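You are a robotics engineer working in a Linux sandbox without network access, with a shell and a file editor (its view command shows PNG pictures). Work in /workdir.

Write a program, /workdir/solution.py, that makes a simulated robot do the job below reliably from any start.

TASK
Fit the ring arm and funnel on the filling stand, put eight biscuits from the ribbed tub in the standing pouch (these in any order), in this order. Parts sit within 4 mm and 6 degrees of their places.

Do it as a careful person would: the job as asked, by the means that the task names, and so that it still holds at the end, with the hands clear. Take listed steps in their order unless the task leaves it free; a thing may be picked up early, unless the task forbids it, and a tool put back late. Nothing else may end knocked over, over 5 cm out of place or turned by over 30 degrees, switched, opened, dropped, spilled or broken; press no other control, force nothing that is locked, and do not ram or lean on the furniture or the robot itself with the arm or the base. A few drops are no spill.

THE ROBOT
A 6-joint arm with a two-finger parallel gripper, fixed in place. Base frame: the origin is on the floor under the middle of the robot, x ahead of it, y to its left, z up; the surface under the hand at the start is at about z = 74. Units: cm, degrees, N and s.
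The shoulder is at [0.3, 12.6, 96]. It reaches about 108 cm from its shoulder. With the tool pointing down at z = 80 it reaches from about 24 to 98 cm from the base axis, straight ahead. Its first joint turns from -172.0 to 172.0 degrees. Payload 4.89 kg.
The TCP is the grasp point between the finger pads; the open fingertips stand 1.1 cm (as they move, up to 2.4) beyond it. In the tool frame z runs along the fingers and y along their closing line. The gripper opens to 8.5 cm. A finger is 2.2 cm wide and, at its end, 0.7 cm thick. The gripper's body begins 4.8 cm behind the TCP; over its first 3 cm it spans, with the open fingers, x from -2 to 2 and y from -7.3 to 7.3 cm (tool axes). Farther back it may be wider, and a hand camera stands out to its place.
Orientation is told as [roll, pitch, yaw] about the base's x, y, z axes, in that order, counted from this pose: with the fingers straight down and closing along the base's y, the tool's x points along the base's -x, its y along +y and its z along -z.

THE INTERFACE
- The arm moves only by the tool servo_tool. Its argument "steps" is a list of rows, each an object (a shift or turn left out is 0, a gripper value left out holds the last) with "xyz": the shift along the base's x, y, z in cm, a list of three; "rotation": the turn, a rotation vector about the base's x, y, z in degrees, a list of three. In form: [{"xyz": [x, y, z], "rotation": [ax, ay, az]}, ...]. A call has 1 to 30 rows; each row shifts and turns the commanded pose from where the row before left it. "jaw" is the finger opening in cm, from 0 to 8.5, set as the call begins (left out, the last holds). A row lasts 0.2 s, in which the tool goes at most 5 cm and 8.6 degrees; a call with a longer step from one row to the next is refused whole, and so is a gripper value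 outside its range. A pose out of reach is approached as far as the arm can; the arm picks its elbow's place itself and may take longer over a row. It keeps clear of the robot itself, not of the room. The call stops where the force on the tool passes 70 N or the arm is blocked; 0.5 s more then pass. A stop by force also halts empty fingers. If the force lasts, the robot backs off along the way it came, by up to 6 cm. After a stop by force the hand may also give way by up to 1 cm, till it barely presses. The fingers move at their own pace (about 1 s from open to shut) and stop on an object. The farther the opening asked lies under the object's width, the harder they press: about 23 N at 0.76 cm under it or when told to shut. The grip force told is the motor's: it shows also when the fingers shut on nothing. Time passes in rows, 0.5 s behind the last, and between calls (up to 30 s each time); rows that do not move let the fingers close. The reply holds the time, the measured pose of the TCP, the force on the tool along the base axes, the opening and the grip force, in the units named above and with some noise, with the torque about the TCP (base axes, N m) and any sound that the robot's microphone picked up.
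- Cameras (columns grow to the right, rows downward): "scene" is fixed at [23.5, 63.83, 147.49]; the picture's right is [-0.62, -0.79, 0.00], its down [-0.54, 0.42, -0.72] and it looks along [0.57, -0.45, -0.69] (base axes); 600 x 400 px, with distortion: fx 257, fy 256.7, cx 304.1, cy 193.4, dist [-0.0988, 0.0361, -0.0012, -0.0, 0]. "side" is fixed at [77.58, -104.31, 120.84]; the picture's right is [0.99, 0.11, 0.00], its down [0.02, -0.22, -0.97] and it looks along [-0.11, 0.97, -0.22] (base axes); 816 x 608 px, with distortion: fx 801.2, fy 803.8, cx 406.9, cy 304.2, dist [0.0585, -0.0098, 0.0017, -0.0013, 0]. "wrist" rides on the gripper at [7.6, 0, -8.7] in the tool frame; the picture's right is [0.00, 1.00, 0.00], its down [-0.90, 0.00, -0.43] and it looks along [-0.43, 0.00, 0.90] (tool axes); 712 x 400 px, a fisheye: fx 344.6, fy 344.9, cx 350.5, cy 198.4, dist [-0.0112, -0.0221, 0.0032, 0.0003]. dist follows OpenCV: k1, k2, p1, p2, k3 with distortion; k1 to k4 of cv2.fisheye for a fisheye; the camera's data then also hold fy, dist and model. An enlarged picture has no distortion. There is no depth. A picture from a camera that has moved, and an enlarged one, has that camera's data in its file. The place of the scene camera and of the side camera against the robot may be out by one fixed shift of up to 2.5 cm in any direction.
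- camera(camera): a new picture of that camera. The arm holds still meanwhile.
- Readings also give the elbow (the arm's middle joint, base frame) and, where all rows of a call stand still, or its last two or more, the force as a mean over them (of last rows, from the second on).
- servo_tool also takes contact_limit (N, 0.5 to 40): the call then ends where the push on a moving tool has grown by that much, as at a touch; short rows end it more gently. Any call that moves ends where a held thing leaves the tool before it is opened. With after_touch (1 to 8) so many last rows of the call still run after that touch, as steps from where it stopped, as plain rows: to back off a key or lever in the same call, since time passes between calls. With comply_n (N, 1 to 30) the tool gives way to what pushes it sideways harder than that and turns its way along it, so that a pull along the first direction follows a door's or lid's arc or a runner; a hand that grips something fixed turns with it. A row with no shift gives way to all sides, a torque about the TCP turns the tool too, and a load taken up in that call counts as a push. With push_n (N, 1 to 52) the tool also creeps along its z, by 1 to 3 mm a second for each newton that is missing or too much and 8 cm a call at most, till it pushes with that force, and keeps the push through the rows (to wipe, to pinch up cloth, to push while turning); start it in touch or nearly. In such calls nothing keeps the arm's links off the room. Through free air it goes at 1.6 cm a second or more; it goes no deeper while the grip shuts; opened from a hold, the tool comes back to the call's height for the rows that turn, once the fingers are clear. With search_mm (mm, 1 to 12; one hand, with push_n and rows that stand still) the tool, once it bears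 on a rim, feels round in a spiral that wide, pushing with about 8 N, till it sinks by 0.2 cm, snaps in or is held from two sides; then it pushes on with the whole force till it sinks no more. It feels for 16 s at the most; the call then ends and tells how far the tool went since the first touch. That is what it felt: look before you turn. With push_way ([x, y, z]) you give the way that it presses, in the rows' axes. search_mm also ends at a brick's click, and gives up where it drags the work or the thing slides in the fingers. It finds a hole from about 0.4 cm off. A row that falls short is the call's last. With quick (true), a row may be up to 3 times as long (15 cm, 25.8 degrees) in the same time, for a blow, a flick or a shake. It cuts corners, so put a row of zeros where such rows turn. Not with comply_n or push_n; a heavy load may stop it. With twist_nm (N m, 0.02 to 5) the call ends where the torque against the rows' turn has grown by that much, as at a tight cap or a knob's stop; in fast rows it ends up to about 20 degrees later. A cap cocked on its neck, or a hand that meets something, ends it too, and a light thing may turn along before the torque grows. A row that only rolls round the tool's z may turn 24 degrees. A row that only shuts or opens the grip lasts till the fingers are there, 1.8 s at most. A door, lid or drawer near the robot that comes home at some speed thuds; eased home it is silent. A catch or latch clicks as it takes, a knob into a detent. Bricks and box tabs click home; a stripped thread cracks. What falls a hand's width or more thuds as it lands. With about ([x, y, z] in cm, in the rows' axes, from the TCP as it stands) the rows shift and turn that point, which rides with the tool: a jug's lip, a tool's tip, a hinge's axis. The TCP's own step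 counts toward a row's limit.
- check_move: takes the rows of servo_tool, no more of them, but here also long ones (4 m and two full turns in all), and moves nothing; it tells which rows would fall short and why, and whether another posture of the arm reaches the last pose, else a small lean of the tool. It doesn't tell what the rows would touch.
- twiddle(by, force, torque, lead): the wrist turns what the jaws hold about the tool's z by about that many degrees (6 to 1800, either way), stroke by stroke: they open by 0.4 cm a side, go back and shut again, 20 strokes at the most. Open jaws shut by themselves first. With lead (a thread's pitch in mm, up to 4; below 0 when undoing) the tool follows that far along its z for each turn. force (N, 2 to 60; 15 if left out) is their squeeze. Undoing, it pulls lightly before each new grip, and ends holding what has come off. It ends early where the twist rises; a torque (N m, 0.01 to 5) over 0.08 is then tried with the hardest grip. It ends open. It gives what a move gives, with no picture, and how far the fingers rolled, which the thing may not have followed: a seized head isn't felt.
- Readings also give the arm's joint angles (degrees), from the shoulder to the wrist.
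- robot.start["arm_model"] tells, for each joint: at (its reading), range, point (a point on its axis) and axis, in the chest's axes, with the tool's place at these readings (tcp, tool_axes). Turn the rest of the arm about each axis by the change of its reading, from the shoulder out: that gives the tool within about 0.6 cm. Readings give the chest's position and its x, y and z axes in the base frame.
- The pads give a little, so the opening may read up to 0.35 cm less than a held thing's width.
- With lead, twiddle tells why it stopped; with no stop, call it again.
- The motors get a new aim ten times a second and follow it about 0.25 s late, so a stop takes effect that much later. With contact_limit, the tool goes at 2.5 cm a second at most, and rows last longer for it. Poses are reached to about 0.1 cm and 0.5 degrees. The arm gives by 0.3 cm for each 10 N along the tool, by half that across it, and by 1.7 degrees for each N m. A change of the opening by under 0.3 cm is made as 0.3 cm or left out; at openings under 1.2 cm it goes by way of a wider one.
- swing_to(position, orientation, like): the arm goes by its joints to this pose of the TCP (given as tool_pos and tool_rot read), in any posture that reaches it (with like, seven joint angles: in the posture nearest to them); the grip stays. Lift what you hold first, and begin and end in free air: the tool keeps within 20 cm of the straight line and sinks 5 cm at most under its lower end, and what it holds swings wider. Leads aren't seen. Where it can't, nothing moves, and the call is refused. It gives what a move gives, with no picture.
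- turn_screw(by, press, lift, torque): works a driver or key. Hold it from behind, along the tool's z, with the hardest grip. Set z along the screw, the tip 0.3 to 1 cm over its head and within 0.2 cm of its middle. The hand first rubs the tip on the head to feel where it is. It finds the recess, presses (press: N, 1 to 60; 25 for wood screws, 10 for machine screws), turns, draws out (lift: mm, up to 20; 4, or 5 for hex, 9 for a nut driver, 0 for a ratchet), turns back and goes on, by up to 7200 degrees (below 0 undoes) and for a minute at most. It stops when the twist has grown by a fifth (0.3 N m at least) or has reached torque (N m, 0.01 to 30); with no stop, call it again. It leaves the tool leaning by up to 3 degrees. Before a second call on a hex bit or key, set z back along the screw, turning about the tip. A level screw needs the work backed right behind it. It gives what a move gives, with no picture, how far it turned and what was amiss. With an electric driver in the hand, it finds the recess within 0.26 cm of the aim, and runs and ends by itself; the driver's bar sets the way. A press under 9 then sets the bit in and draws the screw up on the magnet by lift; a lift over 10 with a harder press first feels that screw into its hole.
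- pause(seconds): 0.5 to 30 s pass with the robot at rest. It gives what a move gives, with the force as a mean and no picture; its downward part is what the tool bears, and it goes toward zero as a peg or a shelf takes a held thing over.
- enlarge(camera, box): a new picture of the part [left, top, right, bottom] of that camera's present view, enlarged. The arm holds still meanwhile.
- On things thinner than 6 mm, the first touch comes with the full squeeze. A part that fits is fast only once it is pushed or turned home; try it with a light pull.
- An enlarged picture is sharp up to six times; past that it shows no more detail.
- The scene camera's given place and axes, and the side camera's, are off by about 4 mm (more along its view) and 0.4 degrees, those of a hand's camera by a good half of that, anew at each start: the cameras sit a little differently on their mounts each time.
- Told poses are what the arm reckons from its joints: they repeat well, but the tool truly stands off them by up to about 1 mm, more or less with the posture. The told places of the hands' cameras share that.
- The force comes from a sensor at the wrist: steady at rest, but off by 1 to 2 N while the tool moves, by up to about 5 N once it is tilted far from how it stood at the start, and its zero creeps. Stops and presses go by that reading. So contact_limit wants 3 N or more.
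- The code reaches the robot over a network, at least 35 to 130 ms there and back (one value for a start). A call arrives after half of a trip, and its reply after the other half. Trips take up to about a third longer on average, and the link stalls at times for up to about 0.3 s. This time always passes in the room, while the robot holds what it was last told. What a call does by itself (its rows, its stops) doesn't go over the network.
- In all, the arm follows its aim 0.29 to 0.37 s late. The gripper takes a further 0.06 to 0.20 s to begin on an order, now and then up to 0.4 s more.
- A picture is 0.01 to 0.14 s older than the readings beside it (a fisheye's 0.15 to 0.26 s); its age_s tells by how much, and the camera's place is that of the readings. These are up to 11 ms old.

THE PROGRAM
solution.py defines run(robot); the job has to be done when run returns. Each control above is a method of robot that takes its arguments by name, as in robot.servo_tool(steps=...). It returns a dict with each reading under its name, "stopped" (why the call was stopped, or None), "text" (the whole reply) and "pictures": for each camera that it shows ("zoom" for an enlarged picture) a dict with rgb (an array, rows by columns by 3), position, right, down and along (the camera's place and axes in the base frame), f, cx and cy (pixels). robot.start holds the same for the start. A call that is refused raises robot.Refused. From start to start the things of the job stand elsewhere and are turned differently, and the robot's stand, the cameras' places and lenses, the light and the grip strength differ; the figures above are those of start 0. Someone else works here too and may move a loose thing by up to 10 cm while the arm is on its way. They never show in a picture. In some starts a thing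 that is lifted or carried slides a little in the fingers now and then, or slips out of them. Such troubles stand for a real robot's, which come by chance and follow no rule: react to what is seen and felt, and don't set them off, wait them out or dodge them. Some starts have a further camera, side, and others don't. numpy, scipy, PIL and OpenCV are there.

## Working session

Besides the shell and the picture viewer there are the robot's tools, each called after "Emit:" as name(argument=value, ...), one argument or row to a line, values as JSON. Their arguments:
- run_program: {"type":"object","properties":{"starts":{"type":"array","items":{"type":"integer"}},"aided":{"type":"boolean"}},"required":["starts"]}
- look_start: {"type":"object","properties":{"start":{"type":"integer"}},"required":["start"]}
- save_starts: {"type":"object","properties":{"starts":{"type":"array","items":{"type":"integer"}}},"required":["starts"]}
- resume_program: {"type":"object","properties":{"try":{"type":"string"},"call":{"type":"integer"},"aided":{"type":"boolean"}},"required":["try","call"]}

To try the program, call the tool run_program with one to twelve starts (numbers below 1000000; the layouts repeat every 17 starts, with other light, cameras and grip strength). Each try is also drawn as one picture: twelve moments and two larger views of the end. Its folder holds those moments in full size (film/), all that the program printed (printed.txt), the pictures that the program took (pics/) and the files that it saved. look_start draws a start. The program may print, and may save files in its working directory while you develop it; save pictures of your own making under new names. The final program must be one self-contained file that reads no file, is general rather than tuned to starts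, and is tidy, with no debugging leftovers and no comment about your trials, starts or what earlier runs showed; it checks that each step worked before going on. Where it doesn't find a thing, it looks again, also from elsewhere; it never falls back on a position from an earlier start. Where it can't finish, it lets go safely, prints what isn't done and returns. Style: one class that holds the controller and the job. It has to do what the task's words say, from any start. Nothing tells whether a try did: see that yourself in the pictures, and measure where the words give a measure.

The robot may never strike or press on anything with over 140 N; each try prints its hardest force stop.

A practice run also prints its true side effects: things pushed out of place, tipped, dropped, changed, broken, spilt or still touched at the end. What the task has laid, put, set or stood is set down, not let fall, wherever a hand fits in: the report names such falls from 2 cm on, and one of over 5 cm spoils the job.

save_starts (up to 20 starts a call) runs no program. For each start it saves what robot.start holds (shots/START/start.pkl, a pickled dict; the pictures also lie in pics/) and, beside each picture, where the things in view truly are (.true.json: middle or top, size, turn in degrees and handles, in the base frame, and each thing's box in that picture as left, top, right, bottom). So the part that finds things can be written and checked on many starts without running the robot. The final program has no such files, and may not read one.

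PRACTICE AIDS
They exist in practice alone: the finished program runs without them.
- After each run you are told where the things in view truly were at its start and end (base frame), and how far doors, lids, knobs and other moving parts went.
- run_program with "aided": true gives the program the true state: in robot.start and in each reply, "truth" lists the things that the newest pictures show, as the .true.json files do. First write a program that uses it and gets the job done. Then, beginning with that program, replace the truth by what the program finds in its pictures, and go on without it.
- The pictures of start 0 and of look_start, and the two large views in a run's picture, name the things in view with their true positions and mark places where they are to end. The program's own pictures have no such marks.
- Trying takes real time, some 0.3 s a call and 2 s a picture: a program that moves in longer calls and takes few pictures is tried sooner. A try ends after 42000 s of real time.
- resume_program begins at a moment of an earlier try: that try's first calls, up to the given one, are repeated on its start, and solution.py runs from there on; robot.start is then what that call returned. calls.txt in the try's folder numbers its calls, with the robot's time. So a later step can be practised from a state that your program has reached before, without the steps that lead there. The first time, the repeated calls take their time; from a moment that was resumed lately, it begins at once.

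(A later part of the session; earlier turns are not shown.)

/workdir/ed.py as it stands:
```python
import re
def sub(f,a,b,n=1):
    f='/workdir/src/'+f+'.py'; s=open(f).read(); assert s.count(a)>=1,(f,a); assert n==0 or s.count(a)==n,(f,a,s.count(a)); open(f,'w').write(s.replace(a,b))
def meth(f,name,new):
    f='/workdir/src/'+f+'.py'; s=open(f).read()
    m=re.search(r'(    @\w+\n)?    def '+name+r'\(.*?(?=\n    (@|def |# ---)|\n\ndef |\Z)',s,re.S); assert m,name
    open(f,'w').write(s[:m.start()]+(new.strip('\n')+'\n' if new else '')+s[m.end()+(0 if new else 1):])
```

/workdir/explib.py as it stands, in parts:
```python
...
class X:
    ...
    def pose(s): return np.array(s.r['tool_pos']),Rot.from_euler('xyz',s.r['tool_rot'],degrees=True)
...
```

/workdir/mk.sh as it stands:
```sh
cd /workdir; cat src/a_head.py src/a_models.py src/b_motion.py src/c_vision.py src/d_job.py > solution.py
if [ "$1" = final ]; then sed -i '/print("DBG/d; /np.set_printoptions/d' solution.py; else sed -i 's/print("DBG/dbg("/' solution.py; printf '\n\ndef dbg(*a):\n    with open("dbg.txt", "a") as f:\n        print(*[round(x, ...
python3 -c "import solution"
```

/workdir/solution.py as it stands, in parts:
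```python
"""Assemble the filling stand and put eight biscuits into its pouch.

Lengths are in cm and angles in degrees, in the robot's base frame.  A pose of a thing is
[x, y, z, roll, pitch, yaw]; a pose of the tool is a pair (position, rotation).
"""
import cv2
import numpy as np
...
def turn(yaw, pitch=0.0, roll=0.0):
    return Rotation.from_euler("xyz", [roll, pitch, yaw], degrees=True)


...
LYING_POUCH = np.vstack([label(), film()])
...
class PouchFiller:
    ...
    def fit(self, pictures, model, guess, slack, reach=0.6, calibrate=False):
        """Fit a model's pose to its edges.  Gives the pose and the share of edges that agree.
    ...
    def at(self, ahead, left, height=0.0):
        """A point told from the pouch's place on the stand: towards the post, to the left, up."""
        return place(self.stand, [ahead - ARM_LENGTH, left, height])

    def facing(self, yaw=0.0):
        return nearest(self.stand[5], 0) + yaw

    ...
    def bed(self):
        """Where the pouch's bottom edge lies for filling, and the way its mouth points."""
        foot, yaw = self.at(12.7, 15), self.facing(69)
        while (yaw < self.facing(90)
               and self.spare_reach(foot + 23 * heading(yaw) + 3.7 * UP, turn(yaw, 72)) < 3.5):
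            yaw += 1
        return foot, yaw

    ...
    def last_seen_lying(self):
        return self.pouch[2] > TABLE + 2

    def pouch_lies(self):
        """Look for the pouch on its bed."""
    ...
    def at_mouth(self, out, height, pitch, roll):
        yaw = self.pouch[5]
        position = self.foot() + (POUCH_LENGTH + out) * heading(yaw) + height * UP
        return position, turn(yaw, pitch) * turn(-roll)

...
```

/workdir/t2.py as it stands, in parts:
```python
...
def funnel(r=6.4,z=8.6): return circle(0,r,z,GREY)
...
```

```bash
cd /workdir; for d in runs/071_*; do echo "$d gains: $(grep gain $d/dbg.txt | awk '{printf "%s ",$3}') | first push: $(grep -v state $d/dbg.txt | awk '/step put biscuit 1 in/{f=1} /step make room for biscuit 2/{f=0} f&&/lying/' | sed 's/\[ */[/' | awk '{printf "%s ",$2}') | stray: $(grep ' stray \[' $d/dbg.txt | awk '{printf "%s/%.2f ",$(NF-1),$NF}')"; grep -E "seated|^ funnel" $d/dbg.txt | sed 's/  */ /g' | tr '\n' ';'; grep label $d/dbg.txt | tail -1| sed 's/  */ /g'; done; ls runs/071_start83/film
```

```text
runs/071_start76 gains: 7.9 8.08 7.6 8.91 7.73 2.67 4.71 3.89  | first push: [0.76 [0.41  | stray: 0.13/0.01 0.16/0.01 0.09/0.01 0.14/0.01 0.11/0.01 
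 seated [ 0.04 0.01 -0.06 -0.04 -0.09 0.09] 0.62; funnel [ 0.01 -0.04 -0.16 0.54 -0.68 0. ] 0.73; funnel [ 0. -0.03 -0.17 0.55 -1.12 0. ] 0.72; label [ 0.22 1.14 0.02 4.22 -0.71 0.09] 0.98 0.85
runs/071_start77 gains: 8.95 5.77 9.85 4.2 8.29 3.27 5.57 4.71  | first push: [0.64 [0.17  | stray: 0.11/0.01 0.14/0.01 0.2/0.01 0.09/0.01 
 seated [ 0.05 0.06 -0.12 0. -0.35 -0.08] 0.59; funnel [-0.21 -0.01 -0.2 0.53 -1.14 0. ] 0.87; funnel [-0.21 -0.01 -0.23 0.68 -1.49 0. ] 0.86; label [ 0.13 1.14 -0.06 3.02 0.37 7.1 ] 0.95 0.8
runs/071_start78 gains: 5.14 6.86 4.43 5.09 5.6 8.66 8.06 7.16  | first push: [0.75 [0.47  | stray: 0.13/0.01 0.11/0.01 0.1/0.01 0.16/0.01 
 seated [ 0.01 -0.04 -0.01 0.21 -0.44 -0.1 ] 0.69; funnel [-0.03 -0.04 -0.12 0.54 -0.59 0. ] 0.78; funnel [-0.02 -0.04 -0.14 0.75 -0.9 0. ] 0.82; label [ 0.03 0.28 -0.14 2.16 6.73 -7.47] 1.0 0.74
runs/071_start79 gains: 9.48 8.9 6.19 5.65 8.8 8.1 8.43 7.13  | first push: [0.68 [0.26  | stray: 0.16/0.01 0.17/0.01 0.11/0.01 
 seated [-0. 0. 0. 0.25 -0.33 0.06] 0.65; funnel [ 0.04 -0.1 -0.14 0.87 -1.2 0. ] 0.79; funnel [ 0.05 -0.11 -0.13 0.78 -1.15 0. ] 0.78; label [ 0.18 0.5 -0.13 3.49 4.59 -5.17] 0.98 0.84
runs/071_start80 gains: 8.09 8.12 7.91 7.81 6.27 8.91 6.92 6.46  | first push: [0.45 [0.02  | stray: 0.1/0.01 0.16/0.01 0.15/0.01 0.19/0.01 0.08/0.01 
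 seated [-0.02 0.01 0.07 0.31 -0.7 -0.02] 0.61; funnel [ 0.03 -0.07 -0.12 0.34 -0.91 0. ] 0.74; funnel [ 0.04 -0.09 -0.12 0.81 -0.94 0. ] 0.77; label [-0.09 0.93 0.01 0.82 1.96 9.26] 0.99 0.85
runs/071_start81 gains: 4.54 8.49 10.06 8.51 8.11 7.9 7.85 7.17  | first push: [0.67 [0.4  | stray: 0.11/0.02 0.15/0.02 0.16/0.01 0.15/0.02 
 seated [ 0.03 -0.01 -0.02 0.1 -0.49 0.15] 0.61; funnel [-0.04 -0.2 -0.16 0.72 -0.47 0. ] 0.81; funnel [-0.04 -0.17 -0.15 0.05 -0.32 0. ] 0.78; label [-0.04 0.55 -0.07 3.31 3.07 0.11] 1.0 0.82
runs/071_start82 gains: 8.89 5.93 7.96 7.34 8.7 5.83 4.98 4.77  | first push: [0.8 [0.56  | stray: 0.12/0.01 0.17/0.01 0.18/0.01 0.08/0.01 
 seated [ 0.05 0.02 -0.15 -0.3 -0.24 -0.03] 0.58; funnel [ 0.01 -0.08 -0.18 0.72 -1.07 0. ] 0.8; funnel [ 0.01 -0.08 -0.19 0.78 -1.27 0. ] 0.82; label [ 0.18 1.71 0.34 0.95 -6.47 10.97] 1.0 0.88
runs/071_start83 gains: 7.07 6.48 7.72 7.03 4.83 7.33 7.87 7.67  | first push: [0.71 [0.22  | stray: 
 seated [ 0.03 -0.02 0.01 0.25 -0.56 0.1 ] 0.65; funnel [-0.01 -0.02 -0.14 0.57 -0.84 0. ] 0.8; funnel [-0.01 -0.03 -0.16 0.55 -0.81 0. ] 0.79; label [ 0.1 0.67 0.07 2.91 2.73 -0.72] 0.98 0.81
runs/071_start84 gains: 10.24 8.66 8.26 8.52 8.1 6.06 4.17 6.8  | first push: [0.61 [0.27  | stray: 0.15/0.01 
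 seated [ 0.1 -0.03 -0.07 0.01 -0.08 -0.08] 0.63; funnel [-0.01 -0.13 -0.2 0.82 -0.89 0. ] 0.8; funnel [ 0. -0.13 -0.19 0.43 -0.75 0. ] 0.79; label [-0.2 1.26 -0.2 10. -1.46 -3.05] 0.98 0.79
runs/071_start85 gains: 6.3 7.47 9.67 8.5 9.35 5.7 5.3 8.06  | first push: [0.72 [0.27  | stray: 0.22/0.01 0.16/0.01 
 seated [ 0.01 -0.01 -0.12 0.74 -0.37 0.12] 0.57; funnel [-0.06 -0.12 -0.21 -0.32 -0.31 0. ] 0.7; funnel [-0.06 -0.15 -0.21 0.53 -0.74 0. ] 0.77; label [ 0.06 0.85 -0.12 5.2 2.67 -0.86] 0.99 0.87
runs/071_start86 gains: 9.62 8.72 5.15 6.29 8.89 9.16 9.26 8.17  | first push: [0.79 [0.28  | stray: 0.14/0.01 0.15/0.01 0.1/0.01 
 seated [ 0.05 -0.02 -0.02 0.09 -0.43 0.01] 0.62; funnel [-0.04 -0.12 -0.14 -0.02 -0.99 0. ] 0.73; funnel [-0.03 -0.17 -0.15 0.76 -1.15 0. ] 0.8; label [ 0.65 1.46 0.14 -0.28 -0.97 13.96] 0.99 0.8
runs/071_start87 gains: 11.35 6.23 9.93 3.49 8.88 6.13 8.16 7.31  | first push: [0.74 [-0.51  | stray: 0.2/0.01 0.17/0.01 0.09/0.01 0.22/0.02 0.19/0.01 
 seated [ 0.05 -0.01 -0.05 -0.12 -0.23 0.01] 0.6; funnel [-0.03 0.01 -0.14 0.8 -1.14 0. ] 0.81; funnel [-0.04 0. -0.16 0.76 -1.02 0. ] 0.82; label [ 0.64 1.14 0.19 1.52 -2.77 3.03] 0.98 0.84
00_0s.png
01_34s.png
02_60s.png
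03_97s.png
04_124s.png
05_178s.png
06_228s.png
07_317s.png
08_398s.png
09_558s.png
10_657s.png
11_766s.png
```

View /workdir/runs/071_start83/film.png

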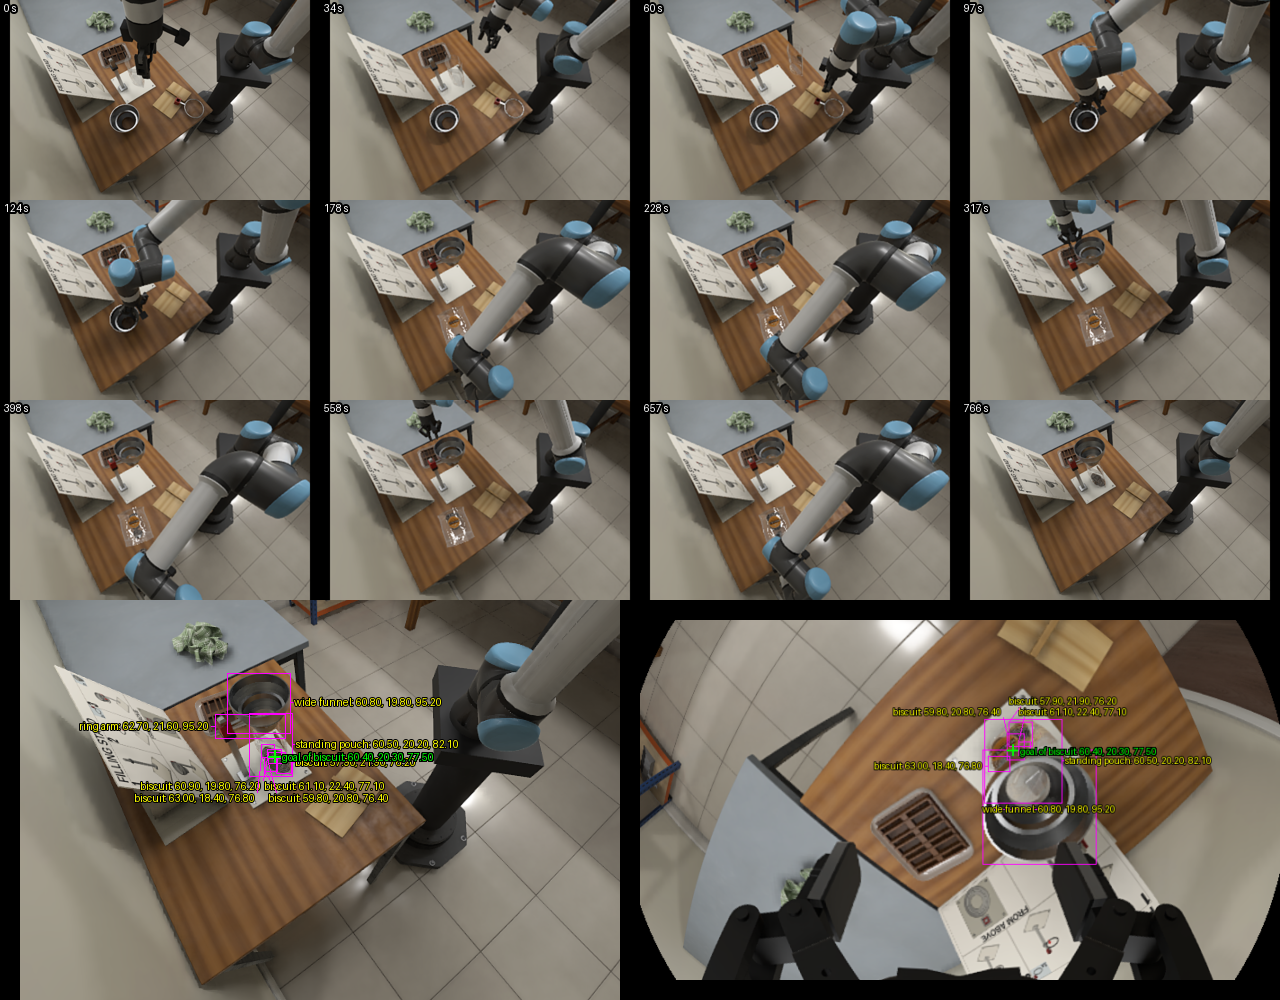

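```bash
cd /workdir; cp -r src src_v71; sh mk.sh final; wc -l solution.py; awk 'length>100{print FILENAME": "FNR": "length}' solution.py; grep -n -i -E "dbg|debug|truth|open\(|start [0-9]|trial|todo" solution.py; python3 -m pyflakes solution.py 2>&1 | head; python3 - <<'EOT'
import ast,re
s=open('/workdir/solution.py').read(); t=ast.parse(s)
names=[n.name for n in ast.walk(t) if isinstance(n,ast.FunctionDef)]+[x.id for n in t.body if isinstance(n,ast.Assign) for x in ast.walk(n.targets[0]) if isinstance(x,ast.Name)]
print('unused',[n for n in names if len(re.findall(r'\b'+n+r'\b',s))<2])
for f in ast.walk(t):
    if isinstance(f,ast.FunctionDef):
        st={x.id for x in ast.walk(f) if isinstance(x,ast.Name) and isinstance(x.ctx,ast.Store)}; ld={x.id for x in ast.walk(f) if isinstance(x,ast.Name) and isinstance(x.ctx,ast.Load)}
        if st-ld-{'_'}: print(f.name,st-ld-{'_'})
EOT
sed -n '/# -* the pouch/,$p' solution.py
```

```text
1017 solution.py
solution.py: 805: 102
842:    def in_the_open(self, points, ruled_out):
866:                                    allowed=lambda points: self.in_the_open(points, []))
876:                              allowed=lambda points: self.in_the_open(points, ruled_out))
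python3.13: No module named pyflakes
unused ['__init__']
find_lying_pouch {'agree'}
    # ------------------------------------------------------------------ the pouch

    def find_standing_pouch(self):
        """Measure the standing pouch from two sides: by its label, or from behind by its film."""
        pictures, pose = [], self.pouch * [1, 1, 1, 0, 0, 1]
        if abs(nearest(pose[5] - self.facing(), 0)) < 45:
            model, enough, pitch, rise, asides = POUCH_FRONT, 0.62, -25, 19, (35, -15, 10, 50, -35)
        else:
            model, enough, pitch, rise, asides = POUCH_BACK, 0.55, 50, 25, (185, 205, 170, 195, 220)
        for aside in asides:
            target = place(pose, [-3.45, 0, 6.2])
            rotation = turn(pose[5] + nearest(aside, 0, 180), pitch)
            position = target - 23 * heading(pose[5] + aside) + rise * UP - rotation.apply(CAMERA)
            if gap(position, self.home()) < 12.5:
                continue
            self.travel(position, rotation, jaw=8.5)
            picture = self.snap(target, 15)
            found, score = self.scan(picture, model, pose, 14, range(-40, 41, 8), 0.3)
            if score < enough:
                continue
            pictures = pictures[-1:] * (gap(found, pose) < 2) + [picture]
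            slack = [2, 2, 1, 3, 3, 10] if len(pictures) == 2 else [2, 2, 0, 0, 0, 10]
            pose, agree = self.fit(pictures, model, found, slack, 0.6)
            if len(pictures) == 2 and agree > 0.5:
                self.pouch = pose
                return pose
        raise RuntimeError("the standing pouch is not to be seen")

    def lift_pouch(self):
        """Take the empty pouch by the lip of its label wall; only the pads go in."""
        pose = self.find_standing_pouch()
        lip, rotation = place(pose, [-3.9, 0, POUCH_LENGTH + 0.7]), turn(pose[5] - 90)
        self.travel(lip + 4 * UP, rotation, jaw=3.5)
        self.move((lip, rotation), step=1.5)
        self.grasp(0.07, 0.5)
        self.move((level(lip, TABLE + 20.5), rotation), step=1)

    def set_pouch_aside(self):
        """No hand fits between funnel and pouch, so the pouch is filled beside the stand."""
        self.tub = self.find_tub()
        ring = self.search("ring arm", RING_ARM, 4, range(0, 360, 4),
                           lambda pose, score: pose if score > 0.55 else None, cell=0.3)
        others = [(self.tub, 11), (ring, 9), (place(ring, [-ARM_LENGTH, 0, 0]), 7)]
        spot = max((self.at(-13, left) for left in range(-4, 2)),
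                   key=lambda point: min(gap(point, other) - size for other, size in others))
        self.lift_pouch()
        lip, rotation = spot - 3.4 * heading(self.facing()), turn(self.facing(-90))
        self.move((lip + 20 * UP, rotation), step=1.5, swing=5)
        self.move((lip + (POUCH_LENGTH + 0.7) * UP, rotation), step=0.7)
        self.release(3)
        self.pouch = np.r_[spot, 0, 0, self.facing()]
        self.shift(4 * UP, step=2)

    def bed(self):
        """Where the pouch's bottom edge lies for filling, and the way its mouth points."""
        foot, yaw = self.at(12.7, 15), self.facing(69)
        while (yaw < self.facing(90)
               and self.spare_reach(foot + 23 * heading(yaw) + 3.7 * UP, turn(yaw, 72)) < 3.5):
            yaw += 1
        return foot, yaw

    @staticmethod
    def lip_grip(foot, yaw, tilt):
        """The tool pose that holds the upper lip of a pouch tilted about its bottom edge."""
        thickness = np.interp(tilt, [70, 90], [7.1, 5.6])
        rotation = turn(yaw, np.interp(tilt, [0, 50, 90], [0, 50, 70])) * turn(-90)
        lip = foot + turn(yaw, tilt).apply([-thickness, 0, POUCH_LENGTH - 0.9])
        return lip + rotation.apply(1.6 * UP), rotation

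    def foot(self):
        """Where the bottom edge of the lying pouch touches the table."""
        return level(place(self.pouch, [-0.6, 0, 0]), TABLE)

    def viewpoint(self):
        return self.foot() + 23 * heading(self.pouch[5]) + 16 * UP, turn(self.pouch[5], 42)

    def find_lying_pouch(self, *route):
        """Measure the lying pouch from over its mouth; gives the picture."""
        for rise in (0, 8):
            position, rotation = self.viewpoint()
            self.follow(*route, (position + rise * UP, rotation), step=4)
            route = ()
            picture = self.snap(place(self.pouch, [10, 0, 0]), 12 + rise)
            guess = self.pouch * [1, 1, 1, 0, 0, 1]
            pose, score = self.scan(picture, LYING_POUCH, guess, 13, range(-40, 41, 4), 0.3)
            pose, agree = self.fit([picture], LYING_POUCH, pose, [2, 2, 0, 5, 0, 10])
            if score > 0.5:
                self.pouch = pose
                return picture
        raise RuntimeError("the lying pouch is not to be seen")

    def last_seen_lying(self):
        return self.pouch[2] > TABLE + 2

    def pouch_lies(self):
        """Look for the pouch on its bed."""
        before, (foot, yaw) = self.pouch, self.bed()
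        self.pouch = np.r_[foot + LYING_AXIS * UP, 0, 0, yaw]
        try:
            self.find_lying_pouch()
        except RuntimeError:
            self.pouch = before
        return self.pouch is not before

    def leave_pouch_lying(self):
        self.release(2.5)
        self.shift(4 * heading(self.bed()[1]), step=2)
        self.require(self.pouch_lies(), "the pouch does not lie on its bed")

    def lay_pouch(self):
        if self.failures and self.pouch_lies():
            return
        foot, yaw = self.bed()
        self.lift_pouch()
        rotation = turn(self.facing(-90))
        arc = [self.lip_grip(foot + 6.2 * max(0, 1 - tilt / 50) * heading(yaw), yaw, tilt)
               for tilt in range(0, 91, 5)]
        detour = [(self.at(-15, 17, 21), rotation), (self.at(3, 18, 21), rotation)]
        self.move(*detour * (gap(self.pouch, foot) > 12), (arc[0][0] + 3.3 * UP, arc[0][1]),
                  step=2, swing=5)
        self.move(*arc, step=1.5, swing=6)
        self.leave_pouch_lying()

    def raise_mouth(self):
        """Lift the lying pouch by its upper lip, so that the biscuits slide to its bottom."""
        if self.aloft():
            self.find_lying_pouch()
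        foot, yaw = self.foot(), self.pouch[5]
        bed, bed_yaw = self.bed()
        lip, rotation = self.lip_grip(foot, yaw, 90)
        out = heading(yaw)
        self.move((lip + 5 * out + 3 * UP, rotation), (lip + 3 * out, rotation), (lip, rotation),
                  step=2, jaw=3.5)
        self.grasp(0.07, 0.5)
        shares = [(tilt, min(1, (90 - tilt) / 50)) for tilt in range(85, 24, -5)]
        self.move(*[self.lip_grip(foot + share * (bed - foot), yaw + share * (bed_yaw - yaw), tilt)
                    for tilt, share in shares], step=2, swing=6)

    def tip_pouch(self):
        self.raise_mouth()
        foot, yaw = self.bed()
        self.move(*[self.lip_grip(foot, yaw, tilt) for tilt in range(30, 91, 5)], step=2, swing=6)
        self.leave_pouch_lying()

    def stand_pouch_up(self):
        """The full pouch hangs aslant from its lip, and rights itself as it is set down."""
        if self.pouch_lies() if self.failures else self.last_seen_lying():
            self.raise_mouth()
            foot, yaw = self.bed()
            out, rotation = heading(yaw), turn(yaw - 90)
            self.pouch = np.r_[foot + 2.1 * out, 0, 0, yaw]
            way = (2, 19.5), (3, 19.2), (3, 17), (2, 16.4), (-0.6, 16.2)
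            self.move(*[(foot + ahead * out + height * UP, rotation) for ahead, height in way],
                      step=0.7, swing=4)
            self.release(3)
            self.shift(4 * UP, step=2)
        self.find_standing_pouch()

    def pouch_at_home(self):
        return (gap(self.pouch, self.home()) < 2.5
                and abs(nearest(self.pouch[5] - self.facing(), 0)) < 22)

    def return_pouch(self):
        """Carry the pouch by a side seam, which leaves its mouth free to pass under the funnel."""
        self.stand_pouch_up()
        if self.pouch_at_home():
            return
        height = 10 - 0.7 * (self.failures % 3)
        side, rotation = heading(self.pouch[5] + 90), turn(self.pouch[5] - 90, -40)
        seam = level(place(self.pouch, [0, 6.9, height]), TABLE + height)
        self.travel(seam + 7 * side + 6 * UP, rotation, jaw=8.5)
        self.move((seam, rotation), step=2)
        self.grasp(0.07, 0.6)
        left = np.dot(seam - self.at(0, 0), heading(self.facing(90)))
        way = [(seam + np.interp(left, [16, 20], [0, 2.5]) * UP, rotation)]
        rotation = turn(self.facing(-83), -44)
        way += [(self.at(*point) + height * UP, rotation)
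                for point in ((7, 25, 3), (1, 21.5, 2), (-0.5, 19, 1.4), (-0.5, 17.5, 0.7))
                if point[1] < left + 3]
        way.append((self.at(-0.5, 7.7, height + 0.7 * (left > 16)), rotation))
        self.move(*way, step=0.5, swing=2.5)
        self.release(8.5)
        self.move((self.at(0, 16.5, 14), rotation), step=1.5)
        self.pouch = self.home()
        self.find_standing_pouch()
        self.require(self.pouch_at_home(), "the pouch is not under the funnel")

    # ------------------------------------------------------------------ the biscuits

    def find_tub(self):
        """The tub's pose, taken the way round that keeps the hand's camera off the funnel."""
        pose = self.search("tub", TUB, 0, self.facing(-90) + np.arange(-90, 90, 4),
                           lambda pose, score: pose if score > 0.65 else None)
        room = min(gap(place(pose, [x - 9.5, y, 0]), self.home()) for x, y in SLOTS)
        return pose if room > 5.5 else pose + [0, 0, 0, 0, 0, 180]

    def route(self):
        """Low tool poses round the front of the stand, from the pouch to the tub."""
        return [(self.at(*point), turn(self.facing(yaw))) for point, yaw in
                (((8, 22, 16), 45), ((-10, 13, 13), 0), ((-14.5, 0, 12), 0), ((-12, -13, 12.5), -15))]

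    def biscuit_along_slot(self, picture, slot):
        """How far the biscuit stands from its slot's middle; its far end shows against a wall."""
        along, across = np.arange(9, 35) / 10, np.linspace(-0.7, 0.5, 13)
        strip = self.patch(picture, GREY, self.tub, slot[0] + along, slot[1] + across, 2.3)
        grey = np.sort(strip, axis=0)[-3]
        return along[2 + np.nan_to_num(grey[:-4] - grey[4:]).argmax()] - 2.4

    def take_biscuit(self):
        """Pull a biscuit from the next slot of the tub that holds one."""
        route = self.route()
        for _ in SLOTS:
            slot = self.slots[0]
            self.follow(*route, (place(self.tub, [*slot, 12.5]), turn(self.tub[5])))
            route = ()
            self.set_jaw(0)             # a part stroke repeats only after a full one
            self.set_jaw(2.8)
            picture = self.snap()
            pose = self.scan(picture, TUB, self.tub, 2, range(-6, 7, 2), 0.3)[0]
            pose, agree = self.fit([picture], TUB, pose, [2, 2, 0, 0, 0, 10])
            self.require(agree > 0.4, "the tub is no longer where it was seen")
            self.tub = pose
            along = self.biscuit_along_slot(picture, slot)
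            grip, rotation = place(pose, [slot[0] + along, slot[1], 5.0]), turn(pose[5])
            self.move((grip + 3 * UP, rotation), step=2.5)
            self.slots.append(self.slots.pop(0))
            if not self.move((grip, rotation), step=1, touch=6):
                self.set_jaw(0 if self.strength < SAFE_SQUEEZE else 0.28)
                if self.holding() and 0.3 < self.reading["grip_width"] < 1.1:
                    self.trail = [self.tool]
                    self.shift(6.8 * UP, step=2)
                    return
                self.set_jaw(2.8)
            self.shift(5 * UP, step=2)
        raise RuntimeError("the tub is empty")

    def in_the_open(self, points, ruled_out):
        """Which points lie near the biscuits' route, but clear of stand, tub and pouch."""
        def within(pose, x0, x1, y0, y1):
            x, y, _ = turn(-pose[5]).apply(points - pose[:3]).T
            return (x0 < x) & (x < x1) & (y0 < y) & (y < y1)

        home = self.home()
        pouch = (-2, POUCH_LENGTH, -7, 7) if self.last_seen_lying() else (-7, 7, -8.5, 8.5)
        taken = [within(home, -7, 13, -8, 8), within(self.tub, -8.5, 8.5, -10, 10),
                 within(self.pouch, *pouch),
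                 *[within(pose, -2.5, 2.5, -2.5, 2.5) for pose in ruled_out]]
        near = within(home, -22, 12, -36, 40) | within(home, 12, 36, 12, 42)
        return near & ~np.any(taken, axis=0)

    def find_stray(self):
        """Where and how to take a biscuit that has got away, if its striped face is seen."""
        ruled_out, self.surveys = [], {}

        def confirm(pose, score):
            if score < 0.5:
                return None
            ruled_out.append(pose)
            picture = self.look_down(pose[:3], 6, 0, sight=5)
            pose, score = self.scan(picture, BISCUIT, pose, 3,
                                    allowed=lambda points: self.in_the_open(points, []))
            steps = np.linspace(-1.2, 1.2, 25)
            face = self.patch(picture, LIGHT, pose, steps, steps)
            if score > 0.4 and np.median(np.hypot(*np.gradient(face))) > 0.15:
                spot = self.fit([picture], BISCUIT, pose, [1, 1, 0, 0, 0, 0])[0][:3]
                return spot, self.stray_yaw(picture, spot)
            return None

        for _ in range(2):
            stray = self.seek(BISCUIT, 0.6, (0,), confirm,
                              allowed=lambda points: self.in_the_open(points, ruled_out))
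            if stray is not None:
                return stray
        return None

    def stray_yaw(self, picture, spot):
        """The way to lean the hand so that it has room and both fingers find level ground."""
        def ground(yaw, near, far):
            return self.patch(picture, LIGHT, np.r_[level(spot, TABLE), 0, 0, yaw],
                              np.linspace(near, far, 8), np.linspace(-1.3, 1.3, 8))

        def fault(yaw):
            body = spot + 11 * heading(yaw)
            room = min(self.spare_reach(spot + 7 * UP, turn(yaw, 40)) - 2,
                       gap(body, self.home()) - 14, gap(body, self.at(24, -4)) - 22,
                       gap(spot + 4 * heading(yaw), place(self.pouch, [8, 0, 0])) - 11)
            uneven = np.nanmean([np.abs(ground(yaw + side, 2.6, 4.8) - around) > 0.25
                                 for side in (90, -90)])
            return max(0, -room) + 4 * uneven + abs(yaw - straight) / 900

        around = np.nanmedian([ground(yaw, 2.6, 3) for yaw in range(0, 360, 45)])
        straight = self.untwisted(spot, turn(0))
        return min(straight + np.arange(-150, 151, 10), key=fault)

    def touch_down(self, spot, yaw, **options):
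        """Bring the leaning hand down to just over the table, at a flat biscuit's place."""
        self.travel(spot + 0.5 * heading(yaw) + 5.4 * UP, turn(yaw, 40), **options)
        self.require(self.shift(-5.5 * UP, step=0.4, touch=5), "the table is not to be felt")
        self.shift(0.25 * UP)

    def take_stray(self, spot, yaw):
        """Take a flat biscuit edge to edge, closing by steps till it is held."""
        self.touch_down(spot, yaw, jaw=6.6)
        for opening in np.arange(4.7, 3.2, -0.35):
            self.set_jaw(float(opening))
            if self.reading["finger_force"] > 9:
                break
        self.require(self.holding(), "the fingers missed the biscuit")
        self.trail = [self.tool]
        self.travel(level(self.tool[0], CLEAR), self.tool[1])

    def at_mouth(self, out, height, pitch, roll):
        yaw = self.pouch[5]
        position = self.foot() + (POUCH_LENGTH + out) * heading(yaw) + height * UP
        return position, turn(yaw, pitch) * turn(-roll)

    def load_in_mouth(self, picture):
        """The area that biscuits darken just inside the lying pouch's mouth."""
        grid = np.arange(9.5, 15.5, 0.1), np.arange(-5, 5, 0.1), -1.2
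        shade = sum(self.patch(picture, channel, self.pouch, *grid) for channel in (GREY, DARK))
        return 0.01 * np.sum(shade > np.nanmedian(shade) + 0.25)

    def insert(self, *way):
        """The biscuit goes in flat, clear of both lips, and is let go on the lower wall."""
        load = self.load_in_mouth(self.find_lying_pouch(*self.route()[::-1]))
        near, through, inside, out = (self.at_mouth(*pose) for pose in way)
        self.move(near, step=3)
        self.move(through, inside, step=1.2)
        self.release(self.reading["grip_width"] + 1.2)
        self.move(out, step=1.2)
        gain = self.load_in_mouth(self.find_lying_pouch()) - load
        self.require(gain > 0.8, "the biscuit does not show in the pouch")

    def add_stray(self, stray):
        self.take_stray(*stray)
        self.insert((7, 6, 66, 0), (1.5, 3.7, 66, 0), (-1.5, 3.2, 70, 0), (6, 3.8, 70, 0))

    def add_biscuit(self):
        if self.failures:
            self.tub = self.find_tub()
            stray = self.find_stray()
            if stray is not None:
                self.add_stray(stray)
                return
        self.take_biscuit()
        self.insert((7.5, 6.6, 63, 90), (2, 3.4, 63, 90), (-1, 3.2, 72, 30), (6, 3.4, 72, 30))

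    def gather_strays(self):
        """With the pouch upright, look for biscuits that have stayed behind, and put them in."""
        foot, yaw = self.bed()
        for _ in range(BISCUITS):
            self.stand_pouch_up()
            stray = self.find_stray()
            if stray is None:
                return
            self.take_stray(*stray)
            self.touch_down(foot + (POUCH_LENGTH + 5) * heading(yaw) + 0.6 * UP, yaw)
            self.release(6.6)
            self.lay_pouch()
            stray = self.find_stray()
            self.require(stray is not None, "the biscuit is no longer where it was laid")
            self.add_stray(stray)
        raise RuntimeError("biscuits still lie on the table")

    # ------------------------------------------------------------------ the job

    def works(self, name, action):
        try:
            action()
        except (RuntimeError, ValueError, self.robot.Refused) as trouble:
            print(f"Trouble ({name}): {trouble}")
            return False
        return True

    def attempt(self, name, step):
        """Try a step till it works, letting go after each failure; tells whether it did."""
        for self.failures in range(TRIES):
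            if self.works(name, step):
                return True
            if not any(self.works("let go", self.withdraw) for _ in range(3)):
                break
        return False

    def work_through(self, steps):
        """Take the steps in their order; gives those that are left undone."""
        while steps and self.attempt(*steps[0]):
            steps = steps[1:]
        return steps

    def run(self):
        opening = [("find the stand", self.find_stand),
                   ("set the pouch aside", self.set_pouch_aside),
                   ("fit the ring arm", self.fit_ring_arm),
                   ("fit the funnel", self.fit_funnel),
                   ("lay the pouch down", self.lay_pouch)]
        filling = [("put biscuit 1 in", self.add_biscuit)]
        for number in range(2, BISCUITS + 1):
            filling += [(f"make room for biscuit {number}", self.tip_pouch),
                        (f"put biscuit {number} in", self.add_biscuit)]
        filling.append(("see that no biscuit has stayed behind", self.gather_strays))
        closing = [("put the pouch back", self.return_pouch),
                   ("see that the funnel still sits", self.fit_funnel)]
        undone = self.work_through(opening + filling + closing)
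        if undone and undone[0] in filling and self.aloft():
            undone = undone[:-len(closing)] + self.work_through(closing)
        if self.aloft():
            self.works("leave", lambda: self.travel(np.array(LOOKOUTS[0], float), turn(0)))
        print("Not done: " + "; ".join(name for name, _ in undone) if undone else "Done.")


def run(robot):
    PouchFiller(robot).run()
```

```bash
cd /workdir; python3 - <<'EOT'
from ed import *
sub('d_job','''        height = 10 - 0.7 * (self.failures % 3)
''','''        height = 10                     # of the pinch: well over the biscuits
''')
sub('d_job','''        return [(self.at(*point), turn(self.facing(yaw))) for point, yaw in
                (((8, 22, 16), 45), ((-10, 13, 13), 0), ((-14.5, 0, 12), 0), ((-12, -13, 12.5), -15))]
''','''        way = (8, 22, 16, 45), (-10, 13, 13, 0), (-14.5, 0, 12, 0), (-12, -13, 12.5, -15)
        return [(self.at(*point), turn(self.facing(yaw))) for *point, yaw in way]
''')
sub('d_job','''            pose, agree = self.fit([picture], LYING_POUCH, pose, [2, 2, 0, 5, 0, 10])
            print("DBG lying", turn(-self.bed()[1]).apply(pose[:3] - self.bed()[0]), pose[3:], score, agree)
            if score > 0.5:
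                self.pouch = pose
''','''            if score > 0.5:
                self.pouch = self.fit([picture], LYING_POUCH, pose, [2, 2, 0, 5, 0, 10])[0]
                print("DBG lying", turn(-self.bed()[1]).apply(self.pouch[:3] - self.bed()[0]), self.pouch[3:], score)
''')
sub('d_job','Take the empty pouch by the lip','Take the standing pouch by the lip')
sub('d_job','''        if self.pouch_lies() if self.failures else self.last_seen_lying():
''','''        lies = self.pouch_lies() if self.failures else self.last_seen_lying()
        if lies:
''')
sub('d_job','''    def at_mouth(self, out, height, pitch, roll):
''','''    def at_mouth(self, out, height, pitch, roll):
        """A tool pose told from the lower lip of the lying pouch."""
''')
sub('a_head','''its pouch.

Lengths''','''its pouch.

A biscuit let go over the funnel would fall the whole length of the pouch.  So the pouch is
laid down beside the stand, the biscuits are set into it, and it is stood back under the funnel.

Lengths''')
EOT
sh mk.sh final; awk 'length>100{print FNR": "length}' solution.py; grep -c -i dbg solution.py; md5sum solution.py; head -12 solution.py
```

```text
0
9a9a22b0c92aea175db2054f01f3e66e  solution.py
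"""Assemble the filling stand and put eight biscuits into its pouch.

A biscuit let go over the funnel would fall the whole length of the pouch.  So the pouch is
laid down beside the stand, the biscuits are set into it, and it is stood back under the funnel.

Lengths are in cm and angles in degrees, in the robot's base frame.  A pose of a thing is
[x, y, z, roll, pitch, yaw]; a pose of the tool is a pair (position, rotation).
"""
import cv2
import numpy as np
from scipy.optimize import least_squares
from scipy.spatial.transform import Rotation
```

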